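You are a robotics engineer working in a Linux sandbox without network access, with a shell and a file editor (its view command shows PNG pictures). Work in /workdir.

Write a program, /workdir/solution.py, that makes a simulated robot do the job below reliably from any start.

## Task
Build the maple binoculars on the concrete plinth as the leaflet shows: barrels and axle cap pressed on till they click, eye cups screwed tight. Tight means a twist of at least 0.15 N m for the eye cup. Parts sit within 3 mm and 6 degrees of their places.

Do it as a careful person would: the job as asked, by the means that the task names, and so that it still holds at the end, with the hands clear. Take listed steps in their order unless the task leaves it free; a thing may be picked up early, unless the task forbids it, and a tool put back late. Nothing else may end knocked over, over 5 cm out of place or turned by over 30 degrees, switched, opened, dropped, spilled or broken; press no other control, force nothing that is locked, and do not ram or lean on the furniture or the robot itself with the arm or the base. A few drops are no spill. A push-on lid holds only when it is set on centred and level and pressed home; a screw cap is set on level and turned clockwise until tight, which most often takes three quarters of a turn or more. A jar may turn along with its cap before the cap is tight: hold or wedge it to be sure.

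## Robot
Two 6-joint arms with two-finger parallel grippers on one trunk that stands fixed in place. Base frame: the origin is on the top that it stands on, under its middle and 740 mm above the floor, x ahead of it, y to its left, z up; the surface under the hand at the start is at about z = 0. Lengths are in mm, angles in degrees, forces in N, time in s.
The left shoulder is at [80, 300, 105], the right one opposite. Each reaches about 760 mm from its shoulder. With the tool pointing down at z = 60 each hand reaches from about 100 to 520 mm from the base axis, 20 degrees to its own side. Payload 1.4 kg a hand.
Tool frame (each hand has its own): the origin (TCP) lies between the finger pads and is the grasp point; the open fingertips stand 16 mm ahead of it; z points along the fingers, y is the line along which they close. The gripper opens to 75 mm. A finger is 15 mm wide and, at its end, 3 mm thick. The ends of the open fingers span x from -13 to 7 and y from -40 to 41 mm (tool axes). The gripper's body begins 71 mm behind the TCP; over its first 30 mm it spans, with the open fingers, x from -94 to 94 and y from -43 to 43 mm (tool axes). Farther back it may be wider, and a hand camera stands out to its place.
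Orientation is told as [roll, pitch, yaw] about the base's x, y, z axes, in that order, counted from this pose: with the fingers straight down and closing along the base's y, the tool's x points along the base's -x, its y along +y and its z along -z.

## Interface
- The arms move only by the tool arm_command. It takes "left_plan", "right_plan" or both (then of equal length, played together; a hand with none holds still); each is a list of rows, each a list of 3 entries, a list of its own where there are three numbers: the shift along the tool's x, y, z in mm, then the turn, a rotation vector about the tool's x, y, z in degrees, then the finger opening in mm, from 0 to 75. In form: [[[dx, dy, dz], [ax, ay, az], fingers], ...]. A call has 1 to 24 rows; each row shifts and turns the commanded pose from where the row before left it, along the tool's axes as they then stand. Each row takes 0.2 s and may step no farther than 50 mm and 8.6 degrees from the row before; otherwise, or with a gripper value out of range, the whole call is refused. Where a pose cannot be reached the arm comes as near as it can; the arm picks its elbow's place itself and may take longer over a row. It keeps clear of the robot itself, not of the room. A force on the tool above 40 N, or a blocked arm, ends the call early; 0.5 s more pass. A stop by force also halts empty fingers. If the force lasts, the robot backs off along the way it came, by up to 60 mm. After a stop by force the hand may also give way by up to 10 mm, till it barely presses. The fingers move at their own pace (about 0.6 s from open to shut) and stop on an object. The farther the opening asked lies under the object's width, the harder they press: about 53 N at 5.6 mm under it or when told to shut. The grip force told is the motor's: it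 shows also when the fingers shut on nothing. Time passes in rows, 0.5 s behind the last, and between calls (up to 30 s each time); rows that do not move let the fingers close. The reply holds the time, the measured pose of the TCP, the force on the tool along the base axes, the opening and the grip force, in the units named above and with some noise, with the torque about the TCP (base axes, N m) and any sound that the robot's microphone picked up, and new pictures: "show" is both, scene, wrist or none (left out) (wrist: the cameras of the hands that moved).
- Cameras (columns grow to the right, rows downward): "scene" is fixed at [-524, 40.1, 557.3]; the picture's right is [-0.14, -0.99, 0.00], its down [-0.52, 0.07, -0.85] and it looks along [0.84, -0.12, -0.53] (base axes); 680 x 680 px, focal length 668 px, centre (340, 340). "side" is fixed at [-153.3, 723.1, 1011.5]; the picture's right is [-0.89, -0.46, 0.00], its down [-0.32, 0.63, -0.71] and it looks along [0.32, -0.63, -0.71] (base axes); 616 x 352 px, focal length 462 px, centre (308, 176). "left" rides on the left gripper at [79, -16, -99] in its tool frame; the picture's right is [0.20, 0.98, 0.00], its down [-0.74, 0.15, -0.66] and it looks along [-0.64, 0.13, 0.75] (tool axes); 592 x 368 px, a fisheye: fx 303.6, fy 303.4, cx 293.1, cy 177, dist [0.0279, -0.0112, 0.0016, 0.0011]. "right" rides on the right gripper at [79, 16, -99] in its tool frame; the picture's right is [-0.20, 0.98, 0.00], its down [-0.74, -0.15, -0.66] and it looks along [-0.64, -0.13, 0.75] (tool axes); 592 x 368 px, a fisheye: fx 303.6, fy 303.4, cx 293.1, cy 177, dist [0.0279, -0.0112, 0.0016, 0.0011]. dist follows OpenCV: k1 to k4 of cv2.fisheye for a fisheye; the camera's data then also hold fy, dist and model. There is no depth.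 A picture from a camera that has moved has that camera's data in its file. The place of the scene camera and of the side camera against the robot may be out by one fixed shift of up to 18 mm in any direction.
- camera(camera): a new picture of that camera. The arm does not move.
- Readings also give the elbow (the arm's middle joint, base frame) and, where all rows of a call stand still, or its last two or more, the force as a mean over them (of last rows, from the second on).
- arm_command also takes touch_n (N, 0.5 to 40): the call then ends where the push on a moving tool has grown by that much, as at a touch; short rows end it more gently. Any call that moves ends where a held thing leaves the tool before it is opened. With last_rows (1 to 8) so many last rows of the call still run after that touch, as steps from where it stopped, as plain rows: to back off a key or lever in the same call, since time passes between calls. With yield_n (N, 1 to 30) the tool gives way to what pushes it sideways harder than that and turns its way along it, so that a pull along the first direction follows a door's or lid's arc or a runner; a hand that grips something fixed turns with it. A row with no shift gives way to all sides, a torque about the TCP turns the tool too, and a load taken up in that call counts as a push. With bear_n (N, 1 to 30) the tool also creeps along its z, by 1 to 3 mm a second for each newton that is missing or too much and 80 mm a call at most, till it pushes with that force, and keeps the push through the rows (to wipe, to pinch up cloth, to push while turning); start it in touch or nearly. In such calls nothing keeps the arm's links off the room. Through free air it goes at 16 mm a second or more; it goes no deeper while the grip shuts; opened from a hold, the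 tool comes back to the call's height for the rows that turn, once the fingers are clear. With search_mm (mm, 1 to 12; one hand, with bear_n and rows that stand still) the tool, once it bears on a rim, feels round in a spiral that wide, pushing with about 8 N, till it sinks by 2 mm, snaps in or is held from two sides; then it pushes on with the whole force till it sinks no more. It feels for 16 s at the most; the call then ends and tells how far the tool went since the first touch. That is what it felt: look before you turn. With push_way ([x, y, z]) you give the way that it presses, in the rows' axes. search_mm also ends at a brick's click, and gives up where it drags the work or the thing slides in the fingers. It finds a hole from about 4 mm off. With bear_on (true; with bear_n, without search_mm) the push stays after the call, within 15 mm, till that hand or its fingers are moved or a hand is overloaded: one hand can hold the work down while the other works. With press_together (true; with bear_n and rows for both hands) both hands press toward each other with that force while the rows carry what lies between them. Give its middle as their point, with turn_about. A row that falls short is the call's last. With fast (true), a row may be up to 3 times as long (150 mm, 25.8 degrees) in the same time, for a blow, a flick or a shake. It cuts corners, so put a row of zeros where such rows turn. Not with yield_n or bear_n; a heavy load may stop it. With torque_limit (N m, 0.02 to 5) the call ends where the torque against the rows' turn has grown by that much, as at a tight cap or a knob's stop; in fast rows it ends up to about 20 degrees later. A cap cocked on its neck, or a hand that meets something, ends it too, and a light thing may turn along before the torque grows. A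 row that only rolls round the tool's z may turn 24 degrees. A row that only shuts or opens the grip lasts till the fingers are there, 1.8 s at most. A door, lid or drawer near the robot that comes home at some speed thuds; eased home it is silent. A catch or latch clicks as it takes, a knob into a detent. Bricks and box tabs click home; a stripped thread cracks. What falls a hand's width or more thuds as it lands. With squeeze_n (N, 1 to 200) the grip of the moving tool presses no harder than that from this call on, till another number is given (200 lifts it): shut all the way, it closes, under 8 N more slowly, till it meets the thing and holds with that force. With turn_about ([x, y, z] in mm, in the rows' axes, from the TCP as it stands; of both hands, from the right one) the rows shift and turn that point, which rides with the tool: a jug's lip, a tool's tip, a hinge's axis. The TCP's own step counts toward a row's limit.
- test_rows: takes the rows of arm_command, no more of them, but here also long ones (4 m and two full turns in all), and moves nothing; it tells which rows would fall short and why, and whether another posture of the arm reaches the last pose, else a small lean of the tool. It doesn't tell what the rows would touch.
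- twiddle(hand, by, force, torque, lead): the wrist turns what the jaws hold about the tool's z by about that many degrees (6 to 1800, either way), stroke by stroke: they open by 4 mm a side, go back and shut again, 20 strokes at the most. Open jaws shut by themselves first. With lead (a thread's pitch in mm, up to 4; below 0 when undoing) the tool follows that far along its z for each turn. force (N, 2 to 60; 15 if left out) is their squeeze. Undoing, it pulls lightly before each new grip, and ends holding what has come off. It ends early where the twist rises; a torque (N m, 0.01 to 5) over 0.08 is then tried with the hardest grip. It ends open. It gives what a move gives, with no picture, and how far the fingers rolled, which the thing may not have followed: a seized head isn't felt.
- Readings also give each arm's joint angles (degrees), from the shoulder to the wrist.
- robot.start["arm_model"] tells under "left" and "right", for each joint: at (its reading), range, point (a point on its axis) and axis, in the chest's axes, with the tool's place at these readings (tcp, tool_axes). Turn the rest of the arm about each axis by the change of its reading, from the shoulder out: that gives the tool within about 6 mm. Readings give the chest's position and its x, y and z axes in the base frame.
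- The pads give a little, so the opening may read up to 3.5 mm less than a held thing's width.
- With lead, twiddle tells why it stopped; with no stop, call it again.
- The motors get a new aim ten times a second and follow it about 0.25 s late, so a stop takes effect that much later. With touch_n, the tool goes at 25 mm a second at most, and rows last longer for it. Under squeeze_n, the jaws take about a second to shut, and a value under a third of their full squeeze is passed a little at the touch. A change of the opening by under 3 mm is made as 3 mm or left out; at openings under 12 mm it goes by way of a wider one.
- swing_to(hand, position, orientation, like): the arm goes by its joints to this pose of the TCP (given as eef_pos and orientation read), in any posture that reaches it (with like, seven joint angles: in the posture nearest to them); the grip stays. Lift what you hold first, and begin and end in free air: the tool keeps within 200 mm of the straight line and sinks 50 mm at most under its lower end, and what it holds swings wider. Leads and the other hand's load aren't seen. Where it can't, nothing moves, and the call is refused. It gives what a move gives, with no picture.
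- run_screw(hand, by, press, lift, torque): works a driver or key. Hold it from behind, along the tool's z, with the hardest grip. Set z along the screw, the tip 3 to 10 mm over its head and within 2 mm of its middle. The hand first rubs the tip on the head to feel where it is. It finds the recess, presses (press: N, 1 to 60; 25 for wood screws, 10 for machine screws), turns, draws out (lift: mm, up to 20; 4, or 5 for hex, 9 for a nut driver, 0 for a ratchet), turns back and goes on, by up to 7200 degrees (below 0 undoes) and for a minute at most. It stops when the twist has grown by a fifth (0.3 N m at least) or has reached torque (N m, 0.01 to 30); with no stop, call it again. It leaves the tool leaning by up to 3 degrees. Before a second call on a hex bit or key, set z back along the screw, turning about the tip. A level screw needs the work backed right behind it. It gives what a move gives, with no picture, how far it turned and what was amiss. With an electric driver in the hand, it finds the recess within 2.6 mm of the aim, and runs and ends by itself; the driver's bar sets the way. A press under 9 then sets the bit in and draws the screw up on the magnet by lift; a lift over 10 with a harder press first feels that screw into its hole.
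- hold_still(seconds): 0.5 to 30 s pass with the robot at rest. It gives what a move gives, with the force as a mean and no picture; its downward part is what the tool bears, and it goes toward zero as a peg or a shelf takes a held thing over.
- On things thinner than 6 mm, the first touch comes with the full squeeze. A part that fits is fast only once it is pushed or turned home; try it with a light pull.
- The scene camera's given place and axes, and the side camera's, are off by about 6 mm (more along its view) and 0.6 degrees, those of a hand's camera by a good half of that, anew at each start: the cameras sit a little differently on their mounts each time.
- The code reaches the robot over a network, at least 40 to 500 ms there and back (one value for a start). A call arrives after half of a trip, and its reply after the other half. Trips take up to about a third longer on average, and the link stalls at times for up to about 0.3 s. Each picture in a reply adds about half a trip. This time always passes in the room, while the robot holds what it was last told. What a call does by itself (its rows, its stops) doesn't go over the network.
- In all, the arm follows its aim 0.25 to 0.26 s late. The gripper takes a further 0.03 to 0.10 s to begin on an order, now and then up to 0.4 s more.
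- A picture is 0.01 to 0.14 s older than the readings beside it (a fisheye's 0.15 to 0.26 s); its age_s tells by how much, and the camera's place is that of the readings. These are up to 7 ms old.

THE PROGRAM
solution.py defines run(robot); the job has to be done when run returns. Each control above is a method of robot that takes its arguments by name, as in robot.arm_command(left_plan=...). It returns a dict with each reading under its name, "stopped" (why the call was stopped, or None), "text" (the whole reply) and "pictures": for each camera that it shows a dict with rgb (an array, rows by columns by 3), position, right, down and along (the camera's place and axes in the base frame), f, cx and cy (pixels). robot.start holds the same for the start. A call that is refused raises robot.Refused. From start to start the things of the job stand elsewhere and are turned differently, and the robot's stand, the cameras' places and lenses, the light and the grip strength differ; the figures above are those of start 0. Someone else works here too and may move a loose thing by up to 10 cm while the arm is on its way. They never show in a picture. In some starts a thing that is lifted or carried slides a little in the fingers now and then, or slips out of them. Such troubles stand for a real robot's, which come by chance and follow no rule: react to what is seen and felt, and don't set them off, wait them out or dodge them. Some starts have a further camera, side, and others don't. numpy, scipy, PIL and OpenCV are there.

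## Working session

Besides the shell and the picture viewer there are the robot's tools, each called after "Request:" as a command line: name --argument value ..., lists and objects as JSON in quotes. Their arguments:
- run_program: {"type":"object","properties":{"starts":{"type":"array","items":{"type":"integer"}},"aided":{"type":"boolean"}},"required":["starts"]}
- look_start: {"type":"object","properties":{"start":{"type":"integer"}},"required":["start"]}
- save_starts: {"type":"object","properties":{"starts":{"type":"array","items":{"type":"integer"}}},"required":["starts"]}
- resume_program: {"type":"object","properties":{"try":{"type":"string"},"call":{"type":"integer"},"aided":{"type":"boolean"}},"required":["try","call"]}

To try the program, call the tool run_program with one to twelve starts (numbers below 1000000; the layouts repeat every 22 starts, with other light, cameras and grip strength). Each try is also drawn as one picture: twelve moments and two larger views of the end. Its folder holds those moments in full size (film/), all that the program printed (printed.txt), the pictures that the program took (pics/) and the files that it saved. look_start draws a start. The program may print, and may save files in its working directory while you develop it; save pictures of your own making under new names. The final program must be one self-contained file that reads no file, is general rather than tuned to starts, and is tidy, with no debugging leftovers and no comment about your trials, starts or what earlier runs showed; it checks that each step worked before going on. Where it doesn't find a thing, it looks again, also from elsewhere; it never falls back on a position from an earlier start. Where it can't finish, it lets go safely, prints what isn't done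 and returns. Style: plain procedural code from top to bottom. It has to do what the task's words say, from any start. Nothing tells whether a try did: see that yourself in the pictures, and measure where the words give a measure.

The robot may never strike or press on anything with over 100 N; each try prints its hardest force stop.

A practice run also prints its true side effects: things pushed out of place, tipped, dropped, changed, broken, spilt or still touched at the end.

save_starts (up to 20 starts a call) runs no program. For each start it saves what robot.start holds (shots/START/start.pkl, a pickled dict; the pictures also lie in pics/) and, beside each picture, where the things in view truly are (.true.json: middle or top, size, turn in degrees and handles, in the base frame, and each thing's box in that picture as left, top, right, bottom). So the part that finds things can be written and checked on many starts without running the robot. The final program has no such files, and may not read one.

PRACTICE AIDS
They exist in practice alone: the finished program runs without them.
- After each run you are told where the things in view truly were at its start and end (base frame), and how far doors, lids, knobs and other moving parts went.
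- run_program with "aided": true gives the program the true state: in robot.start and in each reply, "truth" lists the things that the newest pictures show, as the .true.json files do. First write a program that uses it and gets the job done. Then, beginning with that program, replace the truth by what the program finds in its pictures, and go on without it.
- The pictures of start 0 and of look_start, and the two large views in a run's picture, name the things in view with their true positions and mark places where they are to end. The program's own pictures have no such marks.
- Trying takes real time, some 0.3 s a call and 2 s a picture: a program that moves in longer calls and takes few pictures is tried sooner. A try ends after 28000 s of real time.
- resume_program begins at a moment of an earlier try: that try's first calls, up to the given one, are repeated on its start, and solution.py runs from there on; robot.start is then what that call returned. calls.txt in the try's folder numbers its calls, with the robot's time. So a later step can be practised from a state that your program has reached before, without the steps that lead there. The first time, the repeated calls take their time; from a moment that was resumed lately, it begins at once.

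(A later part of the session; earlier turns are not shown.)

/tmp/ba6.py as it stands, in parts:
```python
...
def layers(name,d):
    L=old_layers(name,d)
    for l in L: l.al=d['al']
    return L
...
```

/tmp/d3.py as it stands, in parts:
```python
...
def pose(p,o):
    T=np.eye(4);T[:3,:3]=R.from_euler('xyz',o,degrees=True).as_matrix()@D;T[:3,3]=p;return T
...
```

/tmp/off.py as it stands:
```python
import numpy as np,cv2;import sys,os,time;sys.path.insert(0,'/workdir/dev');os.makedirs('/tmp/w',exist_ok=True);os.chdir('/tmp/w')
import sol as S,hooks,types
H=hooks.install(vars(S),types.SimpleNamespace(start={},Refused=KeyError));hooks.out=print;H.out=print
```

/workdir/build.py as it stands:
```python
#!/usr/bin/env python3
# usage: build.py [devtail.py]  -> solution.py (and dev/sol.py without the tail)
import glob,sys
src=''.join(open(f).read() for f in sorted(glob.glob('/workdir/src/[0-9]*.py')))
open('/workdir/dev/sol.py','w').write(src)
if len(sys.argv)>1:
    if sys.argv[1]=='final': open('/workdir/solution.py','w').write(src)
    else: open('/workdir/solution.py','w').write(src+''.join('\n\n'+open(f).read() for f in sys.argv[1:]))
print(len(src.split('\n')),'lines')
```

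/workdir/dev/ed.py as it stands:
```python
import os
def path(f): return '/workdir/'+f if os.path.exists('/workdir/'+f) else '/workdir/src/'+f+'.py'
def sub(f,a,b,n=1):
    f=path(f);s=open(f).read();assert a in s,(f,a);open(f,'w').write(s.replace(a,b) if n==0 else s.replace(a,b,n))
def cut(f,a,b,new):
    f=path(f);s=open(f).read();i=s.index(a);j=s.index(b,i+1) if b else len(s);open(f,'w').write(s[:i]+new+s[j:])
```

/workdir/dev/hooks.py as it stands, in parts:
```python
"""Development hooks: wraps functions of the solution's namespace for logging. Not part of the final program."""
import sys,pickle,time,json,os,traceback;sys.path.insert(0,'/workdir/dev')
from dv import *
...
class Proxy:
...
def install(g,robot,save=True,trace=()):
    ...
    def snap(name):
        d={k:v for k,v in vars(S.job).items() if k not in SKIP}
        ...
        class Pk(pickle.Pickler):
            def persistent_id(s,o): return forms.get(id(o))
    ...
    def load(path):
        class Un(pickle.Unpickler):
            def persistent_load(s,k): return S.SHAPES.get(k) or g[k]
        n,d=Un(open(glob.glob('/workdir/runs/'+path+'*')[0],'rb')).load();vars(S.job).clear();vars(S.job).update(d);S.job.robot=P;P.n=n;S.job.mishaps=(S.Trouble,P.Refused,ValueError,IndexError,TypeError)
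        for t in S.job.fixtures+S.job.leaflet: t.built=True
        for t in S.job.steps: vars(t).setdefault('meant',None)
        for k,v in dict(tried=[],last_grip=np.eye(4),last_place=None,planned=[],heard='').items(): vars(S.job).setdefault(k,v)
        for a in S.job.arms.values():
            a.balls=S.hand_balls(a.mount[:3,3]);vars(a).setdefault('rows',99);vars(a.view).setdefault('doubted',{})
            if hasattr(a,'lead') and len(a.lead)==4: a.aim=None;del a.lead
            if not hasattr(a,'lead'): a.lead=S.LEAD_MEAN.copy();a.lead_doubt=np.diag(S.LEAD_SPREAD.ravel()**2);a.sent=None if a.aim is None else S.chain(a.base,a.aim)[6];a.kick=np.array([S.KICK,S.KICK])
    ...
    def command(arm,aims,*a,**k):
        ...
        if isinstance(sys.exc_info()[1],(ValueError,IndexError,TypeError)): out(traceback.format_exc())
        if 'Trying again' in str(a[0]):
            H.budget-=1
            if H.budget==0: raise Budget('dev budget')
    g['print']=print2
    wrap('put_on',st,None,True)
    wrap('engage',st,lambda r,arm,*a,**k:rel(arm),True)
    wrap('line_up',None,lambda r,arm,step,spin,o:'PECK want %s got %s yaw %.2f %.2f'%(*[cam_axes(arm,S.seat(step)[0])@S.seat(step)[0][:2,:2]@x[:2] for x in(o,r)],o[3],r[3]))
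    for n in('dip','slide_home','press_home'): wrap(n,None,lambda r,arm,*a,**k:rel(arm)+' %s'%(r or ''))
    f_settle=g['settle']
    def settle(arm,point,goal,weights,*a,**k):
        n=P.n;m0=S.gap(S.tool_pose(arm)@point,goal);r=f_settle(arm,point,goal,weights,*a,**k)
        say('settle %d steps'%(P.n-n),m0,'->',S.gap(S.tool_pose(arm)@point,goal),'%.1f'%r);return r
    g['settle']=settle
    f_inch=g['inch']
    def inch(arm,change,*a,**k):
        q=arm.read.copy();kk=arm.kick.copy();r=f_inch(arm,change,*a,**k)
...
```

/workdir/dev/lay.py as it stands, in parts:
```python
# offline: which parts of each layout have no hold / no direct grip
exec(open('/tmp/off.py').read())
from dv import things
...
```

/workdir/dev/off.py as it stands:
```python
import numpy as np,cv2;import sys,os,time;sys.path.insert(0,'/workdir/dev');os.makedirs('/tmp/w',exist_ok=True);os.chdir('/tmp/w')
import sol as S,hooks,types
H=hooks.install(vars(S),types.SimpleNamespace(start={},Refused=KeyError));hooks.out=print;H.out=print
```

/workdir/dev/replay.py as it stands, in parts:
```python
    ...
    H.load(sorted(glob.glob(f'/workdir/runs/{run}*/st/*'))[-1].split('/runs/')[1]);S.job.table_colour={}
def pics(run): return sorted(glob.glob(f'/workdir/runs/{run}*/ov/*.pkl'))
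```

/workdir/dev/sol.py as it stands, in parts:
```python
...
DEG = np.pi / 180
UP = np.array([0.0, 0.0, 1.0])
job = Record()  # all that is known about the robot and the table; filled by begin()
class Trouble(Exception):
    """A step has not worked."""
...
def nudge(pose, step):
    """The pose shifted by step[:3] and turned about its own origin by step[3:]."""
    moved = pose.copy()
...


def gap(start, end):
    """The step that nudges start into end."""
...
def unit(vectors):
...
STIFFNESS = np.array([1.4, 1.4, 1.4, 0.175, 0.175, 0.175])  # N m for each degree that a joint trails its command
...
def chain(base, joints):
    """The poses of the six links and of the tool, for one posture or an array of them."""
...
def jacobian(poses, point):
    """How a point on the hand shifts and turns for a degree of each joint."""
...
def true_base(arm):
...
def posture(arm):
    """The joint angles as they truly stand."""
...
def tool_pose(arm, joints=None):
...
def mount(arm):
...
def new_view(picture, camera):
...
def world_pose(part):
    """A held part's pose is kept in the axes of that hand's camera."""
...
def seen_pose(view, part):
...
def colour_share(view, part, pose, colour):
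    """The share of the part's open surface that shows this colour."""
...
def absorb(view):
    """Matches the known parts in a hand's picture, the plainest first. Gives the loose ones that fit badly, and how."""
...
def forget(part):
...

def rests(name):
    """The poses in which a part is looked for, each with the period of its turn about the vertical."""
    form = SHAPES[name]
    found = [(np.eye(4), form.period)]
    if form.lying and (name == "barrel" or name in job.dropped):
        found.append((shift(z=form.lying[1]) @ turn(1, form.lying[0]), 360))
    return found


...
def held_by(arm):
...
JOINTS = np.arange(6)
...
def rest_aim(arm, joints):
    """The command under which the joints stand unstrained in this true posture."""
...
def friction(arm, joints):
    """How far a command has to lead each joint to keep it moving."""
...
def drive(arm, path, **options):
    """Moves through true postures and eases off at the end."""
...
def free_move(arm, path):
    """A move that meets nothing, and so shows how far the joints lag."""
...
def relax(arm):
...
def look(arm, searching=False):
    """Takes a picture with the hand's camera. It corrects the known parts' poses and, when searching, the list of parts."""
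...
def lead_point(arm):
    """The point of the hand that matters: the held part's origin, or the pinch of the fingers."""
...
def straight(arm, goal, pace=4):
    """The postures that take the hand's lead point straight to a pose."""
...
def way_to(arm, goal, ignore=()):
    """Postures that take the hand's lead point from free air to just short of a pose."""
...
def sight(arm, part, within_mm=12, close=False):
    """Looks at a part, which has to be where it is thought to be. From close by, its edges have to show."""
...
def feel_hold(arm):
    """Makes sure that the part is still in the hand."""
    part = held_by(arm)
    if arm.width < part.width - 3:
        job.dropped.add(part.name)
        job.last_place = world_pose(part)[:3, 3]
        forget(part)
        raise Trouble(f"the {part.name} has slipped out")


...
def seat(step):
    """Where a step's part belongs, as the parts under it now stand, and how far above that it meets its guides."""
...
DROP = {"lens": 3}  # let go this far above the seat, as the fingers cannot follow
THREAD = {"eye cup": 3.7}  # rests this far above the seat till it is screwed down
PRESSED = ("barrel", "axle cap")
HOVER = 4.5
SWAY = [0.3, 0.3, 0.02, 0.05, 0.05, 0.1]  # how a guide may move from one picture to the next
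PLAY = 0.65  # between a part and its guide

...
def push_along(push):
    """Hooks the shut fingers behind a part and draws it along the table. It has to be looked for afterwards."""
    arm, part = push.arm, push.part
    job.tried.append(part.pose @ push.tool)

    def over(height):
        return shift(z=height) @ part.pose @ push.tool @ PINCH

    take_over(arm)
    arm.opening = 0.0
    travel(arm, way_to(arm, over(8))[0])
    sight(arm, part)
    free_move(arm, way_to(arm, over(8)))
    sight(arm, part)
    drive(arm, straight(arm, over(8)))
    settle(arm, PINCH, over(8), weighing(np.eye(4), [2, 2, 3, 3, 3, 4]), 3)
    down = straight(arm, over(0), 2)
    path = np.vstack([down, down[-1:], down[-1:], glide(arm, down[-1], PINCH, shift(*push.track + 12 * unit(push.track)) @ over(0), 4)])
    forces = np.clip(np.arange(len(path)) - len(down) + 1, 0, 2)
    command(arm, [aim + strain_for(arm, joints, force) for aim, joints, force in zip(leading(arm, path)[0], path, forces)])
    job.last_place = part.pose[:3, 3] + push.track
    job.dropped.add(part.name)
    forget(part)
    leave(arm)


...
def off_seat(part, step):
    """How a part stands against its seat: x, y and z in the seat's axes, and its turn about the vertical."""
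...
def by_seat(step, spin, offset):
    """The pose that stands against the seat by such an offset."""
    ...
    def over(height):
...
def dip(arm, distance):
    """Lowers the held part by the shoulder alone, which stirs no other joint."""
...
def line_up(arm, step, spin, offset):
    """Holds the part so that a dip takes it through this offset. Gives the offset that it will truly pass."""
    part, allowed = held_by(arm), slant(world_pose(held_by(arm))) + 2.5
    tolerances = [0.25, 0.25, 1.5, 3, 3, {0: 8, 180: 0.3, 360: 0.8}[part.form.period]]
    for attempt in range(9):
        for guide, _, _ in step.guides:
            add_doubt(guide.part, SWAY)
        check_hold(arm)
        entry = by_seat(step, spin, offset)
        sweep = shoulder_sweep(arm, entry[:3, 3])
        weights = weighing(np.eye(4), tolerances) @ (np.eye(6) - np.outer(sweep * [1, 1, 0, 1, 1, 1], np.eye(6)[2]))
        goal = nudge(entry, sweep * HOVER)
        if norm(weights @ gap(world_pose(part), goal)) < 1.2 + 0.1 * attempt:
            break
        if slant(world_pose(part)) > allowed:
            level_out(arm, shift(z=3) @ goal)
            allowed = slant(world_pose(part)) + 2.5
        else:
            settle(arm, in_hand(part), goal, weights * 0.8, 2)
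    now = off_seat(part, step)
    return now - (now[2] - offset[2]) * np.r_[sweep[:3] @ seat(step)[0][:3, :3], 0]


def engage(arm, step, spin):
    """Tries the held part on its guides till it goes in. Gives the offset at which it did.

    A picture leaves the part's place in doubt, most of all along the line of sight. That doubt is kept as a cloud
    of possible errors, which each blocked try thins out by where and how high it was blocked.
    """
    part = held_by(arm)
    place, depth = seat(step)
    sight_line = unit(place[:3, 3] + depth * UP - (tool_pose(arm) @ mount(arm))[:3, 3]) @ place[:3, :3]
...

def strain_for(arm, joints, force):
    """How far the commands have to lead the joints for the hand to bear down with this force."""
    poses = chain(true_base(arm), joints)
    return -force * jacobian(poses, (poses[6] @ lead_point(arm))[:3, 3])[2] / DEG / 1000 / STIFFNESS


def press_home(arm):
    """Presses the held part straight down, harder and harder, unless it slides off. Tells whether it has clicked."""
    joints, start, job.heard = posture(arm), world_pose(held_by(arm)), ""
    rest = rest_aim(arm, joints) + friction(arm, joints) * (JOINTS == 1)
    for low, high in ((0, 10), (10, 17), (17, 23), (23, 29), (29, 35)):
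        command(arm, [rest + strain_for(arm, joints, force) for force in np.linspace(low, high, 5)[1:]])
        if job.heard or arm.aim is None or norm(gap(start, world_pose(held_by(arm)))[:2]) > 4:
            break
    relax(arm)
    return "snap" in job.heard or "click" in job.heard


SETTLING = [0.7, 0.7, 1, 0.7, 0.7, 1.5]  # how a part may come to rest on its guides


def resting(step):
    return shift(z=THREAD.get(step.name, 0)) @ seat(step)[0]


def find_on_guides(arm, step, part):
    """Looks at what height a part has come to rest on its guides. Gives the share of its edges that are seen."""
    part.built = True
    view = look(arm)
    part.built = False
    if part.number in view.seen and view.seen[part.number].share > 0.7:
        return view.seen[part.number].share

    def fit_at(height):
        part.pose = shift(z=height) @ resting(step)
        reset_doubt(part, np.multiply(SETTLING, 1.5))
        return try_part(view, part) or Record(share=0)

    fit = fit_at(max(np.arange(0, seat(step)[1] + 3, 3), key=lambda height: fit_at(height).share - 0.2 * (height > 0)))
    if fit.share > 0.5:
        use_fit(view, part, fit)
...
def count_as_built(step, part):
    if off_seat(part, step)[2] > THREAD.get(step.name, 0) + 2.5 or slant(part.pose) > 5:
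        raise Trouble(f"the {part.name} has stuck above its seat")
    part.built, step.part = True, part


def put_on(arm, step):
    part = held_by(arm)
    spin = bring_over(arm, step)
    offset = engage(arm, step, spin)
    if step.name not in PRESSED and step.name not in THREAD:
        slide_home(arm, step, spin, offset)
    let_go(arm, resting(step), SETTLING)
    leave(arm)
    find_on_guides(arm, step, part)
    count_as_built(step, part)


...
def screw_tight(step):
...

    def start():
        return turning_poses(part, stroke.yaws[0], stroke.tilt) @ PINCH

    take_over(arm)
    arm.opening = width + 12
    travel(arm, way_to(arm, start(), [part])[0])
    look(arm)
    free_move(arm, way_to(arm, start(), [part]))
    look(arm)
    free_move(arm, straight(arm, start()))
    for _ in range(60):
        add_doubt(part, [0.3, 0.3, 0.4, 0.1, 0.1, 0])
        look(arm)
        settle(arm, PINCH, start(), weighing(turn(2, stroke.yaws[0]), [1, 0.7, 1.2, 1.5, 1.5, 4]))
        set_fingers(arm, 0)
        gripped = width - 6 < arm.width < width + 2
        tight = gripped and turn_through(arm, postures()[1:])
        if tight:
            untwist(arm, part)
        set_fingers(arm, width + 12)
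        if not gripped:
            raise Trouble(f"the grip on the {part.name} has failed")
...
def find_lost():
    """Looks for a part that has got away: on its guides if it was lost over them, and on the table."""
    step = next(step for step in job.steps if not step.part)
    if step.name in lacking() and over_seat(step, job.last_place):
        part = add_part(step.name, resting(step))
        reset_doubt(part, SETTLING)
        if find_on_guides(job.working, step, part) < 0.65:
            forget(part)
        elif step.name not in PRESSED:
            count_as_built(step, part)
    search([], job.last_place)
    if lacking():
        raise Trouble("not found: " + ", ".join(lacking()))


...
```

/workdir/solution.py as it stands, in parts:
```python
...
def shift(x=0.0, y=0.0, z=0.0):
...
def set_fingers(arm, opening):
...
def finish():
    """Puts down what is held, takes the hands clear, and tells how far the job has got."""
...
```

```bash
cd /workdir; rm -rf /tmp/src_bak7; cp -r src /tmp/src_bak7; cat > /tmp/e1.py <<'E'
import sys;sys.path.insert(0,'/workdir/dev')
from ed import *
sub('4_find','''def rests(name):''','''def lose(part, place):
    """Forgets a part that has got away near a place, and may have fallen over."""
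    job.dropped.add(part.name)
    job.last_place = place
    forget(part)


def rests(name):''')
sub('7_hand','''        job.dropped.add(part.name)
        job.last_place = world_pose(part)[:3, 3]
        forget(part)
''','''        lose(part, world_pose(part)[:3, 3])
''')
sub('8_build','''    job.last_place = part.pose[:3, 3] + push.track
    job.dropped.add(part.name)
    forget(part)
''','''    lose(part, part.pose[:3, 3] + push.track)
''')
sub('8_build','''HOVER = 4.5
''','''HOVER = 4.5
CHAMFERS = 1.2  # how far a part goes down over its guides' top before it has to fit
''')
sub('8_build','goal = nudge(entry, sweep * HOVER)','goal = nudge(entry, sweep * (HOVER + CHAMFERS))')
cut('8_build','def engage(','SETTLING =','''def strain_for(arm, joints, force):
    """How far the commands have to lead the joints for the hand to bear down with this force."""
    poses = chain(true_base(arm), joints)
    return -force * jacobian(poses, (poses[6] @ lead_point(arm))[:3, 3])[2] / DEG / 1000 / STIFFNESS


def press(arm, forces):
    """Presses the held part straight down with each force in turn, unless it slides off. Tells whether it has clicked."""
    joints, start, job.heard = posture(arm), world_pose(held_by(arm)), ""
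    rest = rest_aim(arm, joints) + friction(arm, joints) * (JOINTS == 1)
    for low, high in zip((0,) + forces, forces):
        command(arm, [rest + strain_for(arm, joints, force) for force in np.linspace(low, high, 5)[1:]])
        if job.heard or arm.aim is None or norm(gap(start, world_pose(held_by(arm)))[:2]) > 4:
            break
    relax(arm)
    return "snap" in job.heard or "click" in job.heard


def engage(arm, step, spin):
    """Tries the held part on its guides till it goes in, or clicks home. Gives the offset at which it did.

    A picture leaves the part's place in doubt, most of all along the line of sight. That doubt is kept as a cloud
    of possible errors, which each blocked try thins out by where and how high it was blocked.
    """
    part = held_by(arm)
    place, depth = seat(step)
    sight_line = unit(place[:3, 3] + depth * UP - (tool_pose(arm) @ mount(arm))[:3, 3]) @ place[:3, :3]
    errors = job.random.normal(size=(2000, 4)) * [0.35, 0.35, 0.7, 0.3]
    errors += np.outer(job.random.normal(size=2000), np.r_[sight_line, 0])
    errors[::4] *= 2.5
    belief = np.ones(len(errors))
    span = part.form.layers[0].x1 * (len(step.guides) > 1)

    def fits(offsets):
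        miss = offsets[..., None, :] + errors
        return 1 / (1 + (np.hypot(miss[..., 0], np.abs(miss[..., 1]) + span * DEG * np.abs(miss[..., 3])) / PLAY) ** 6)

    def height():
        return off_seat(part, step)[2] - depth

    for _ in range(7):
        options = -errors[job.random.choice(len(errors), 150, p=belief / belief.sum())] * [1, 1, 0, span > 0]
        wanted = options[np.argmax(fits(options) @ belief)] + [0, 0, depth - CHAMFERS, 0]
        offset = line_up(arm, step, spin, wanted)
        if norm((offset - wanted)[:2]) > 1.5:
            continue
        dip(arm, max(height(), 0) + 5)
        blocked_at = height()
        if step.name in PRESSED and press(arm, (10, 17, 23, 29, 35)):
            return offset
        if step.name not in PRESSED and height() > -3:
            press(arm, (4,))
        if step.name not in PRESSED and height() < -3:
            return offset
        belief *= (1.02 - fits(offset)) * (0.1 + np.exp(-0.5 * (blocked_at + errors[:, 2]) ** 2))
        dip(arm, min(height(), 0) - HOVER - 1.5)
    raise Trouble(f"the {part.name} does not go on")


def slide_home(arm, step, spin, offset):
    """Lowers the part down its guides, and jiggles it where it stops short."""
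    part, goal = held_by(arm), DROP.get(step.name, 0) + THREAD.get(step.name, 0)
    for attempt in range(8):
        jiggle = job.random.normal(size=4) * [1, 1, 0, 2] * (attempt > 1)
        depth = max(goal - 2, off_seat(part, step)[2] - (40 if attempt == 0 else 8))
        drive(arm, straight(arm, by_seat(step, spin, np.r_[offset[:2], depth, offset[3]] + jiggle), 3))
        if off_seat(part, step)[2] < goal + 1.3 + 0.4 * attempt:
            return
    raise Trouble(f"the {part.name} sticks on its way down")


''')
sub('8_build','''    if step.name not in PRESSED and step.name not in THREAD:
        slide_home''','''    if step.name not in PRESSED:
        slide_home''')
sub('8_build','THREAD.get(step.name, 0) + 2.5 or','THREAD.get(step.name, 0) + 3 or')
sub('8_build','''    free_move(arm, way_to(arm, start(), [part]))
    look(arm)
    free_move''','''    free_move(arm, way_to(arm, start(), [part]))
    view = look(arm)
    if part.number not in view.seen and colour_share(view, part, seen_pose(view, part), part.form.colour) < 0.3:
        step.part = None
        lose(part, part.pose[:3, 3])
        raise Trouble(f"the {part.name} has fallen off")
    free_move''')
sub('dev/hooks.py',"('dip','slide_home','press_home')","('dip','slide_home','press')")
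E
python3 /tmp/e1.py; ./build.py; cat > /tmp/cs.py <<'E'
exec(open('/tmp/off.py').read())
from dv import *
import glob,pickle
# black share of the built cups in the looks at the start of screwing
for run in sorted(glob.glob('/workdir/runs/038_*')):
    out=[]
    for f in sorted(glob.glob(run+'/st/*screw_tight*'))[:3]:
        H.load(f.replace('/workdir/runs/','')[:-4]);n=H.P.n
        step=[s for s in S.job.steps if s.part][-1];part=step.part
        fs=[g for g in sorted(glob.glob(run+'/ov/*.pkl')) if int(g[-8:-4])>n][1]
        d=pickle.load(open(fs,'rb'));arm=S.job.arms[d['arm']];arm.error=d['errors'][arm.name];arm.strain=d['strain'];arm.width=d['width']
        for p in d['parts']:
            for q in S.job.parts:
                if q.number==p['number']: q.pose=p['pose']
        S.job.doubt=d['doubt'].astype(float)
        v=S.new_view({**d['pic'],'rgb':cv2.imdecode(d['png'],1)},arm.name);S.absorb(v)
        out.append('%s %.2f'%(part.number in v.seen and round(v.seen[part.number].share,2),S.colour_share(v,part,S.seen_pose(v,part),'black')))
    print(run[-2:],out)
E
python3 /tmp/cs.py
```

```text
2546 lines
22 ['0.87 0.98', '0.91 0.98']
24 ['0.92 0.99', 'False 0.01', 'False 0.01']
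26 ['0.87 0.98', '0.9 0.99']
28 ['0.92 0.99', '0.83 0.99']
29 ['0.94 0.97', '0.9 0.96']
30 ['0.91 0.97', '0.91 0.98']
33 ['0.86 0.99', '0.91 0.99']
34 ['0.85 0.99', '0.87 0.99']
35 ['0.84 0.99', '0.89 0.99']
36 ['0.86 0.99', '0.89 0.99']
38 ['0.88 0.90', '0.91 0.93']
41 ['0.83 0.97', '0.9 0.98']
```

```bash
cd /workdir; cat > dev/t7.py <<'E'
_run=run
def run(robot):
    import sys,time;sys.path.insert(0,'/workdir/dev');import hooks
    g=globals();H=hooks.install(g,robot);H.max_calls=1900;H.budget=16
    seed=int(abs(sum(robot.start['right_joint angles']))*1000+np.asarray(robot.start['pictures']['right']['rgb']).sum())%2**31;R=np.random.default_rng(seed)
    F=Record(bias=None,drop=set(R.choice([0,2,6,7,9,10,11,12,13,14,15],2,replace=False)),fall=R.random()<0.3);H.say('FAULTS',F.drop,F.fall)
    f_seat,f_engage,f_let,f_put,f_slide=seat,engage,let_go,put_on,slide_home
    def seat2(step):
        p,d=f_seat(step);return (p if F.bias is None else shift(*F.bias)@p),d
    def engage2(arm,step,spin):
        if R.random()<(0.2 if step.number<9 else 0.35):
            a=R.uniform(0,6.28);F.bias=R.uniform(1.5,2.2)*np.array([np.cos(a),np.sin(a)]);H.say('BIAS',F.bias)
        if step.number==16 and F.fall:
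            F.fall=False;F.bias=None;H.say('FALL');free_move(arm,straight(arm,shift(0,9,0)@world_pose(held_by(arm))));F.skip=True;return np.zeros(4)
        try: return f_engage(arm,step,spin)
        except Trouble: F.bias=None;raise
    def slide2(*a):
        if vars(F).pop('skip',0): return
        try: return f_slide(*a)
        finally: F.bias=None
    def let2(arm,pose,spreads):
        F.bias=None;return f_let(arm,pose,spreads)
    def put2(arm,step):
        if step.number in F.drop:
            F.drop.discard(step.number);H.say('DROP',step.name,'from',world_pose(held_by(arm))[:3,3]);set_fingers(arm,min(arm.width+8,75));set_fingers(arm,0)
        return f_put(arm,step)
    g.update(seat=seat2,engage=engage2,let_go=let2,put_on=put2,slide_home=slide2)
    try: _run(H.P)
    except hooks.Budget as e: print(e)
    except Exception: hooks.out(hooks.traceback.format_exc());print(hooks.traceback.format_exc()[-160:])
    H.snap('end');H.finish()
E
./build.py dev/t7.py; python3 -c "
import ast;ast.parse(open('solution.py').read())"
```

```text
2546 lines
```

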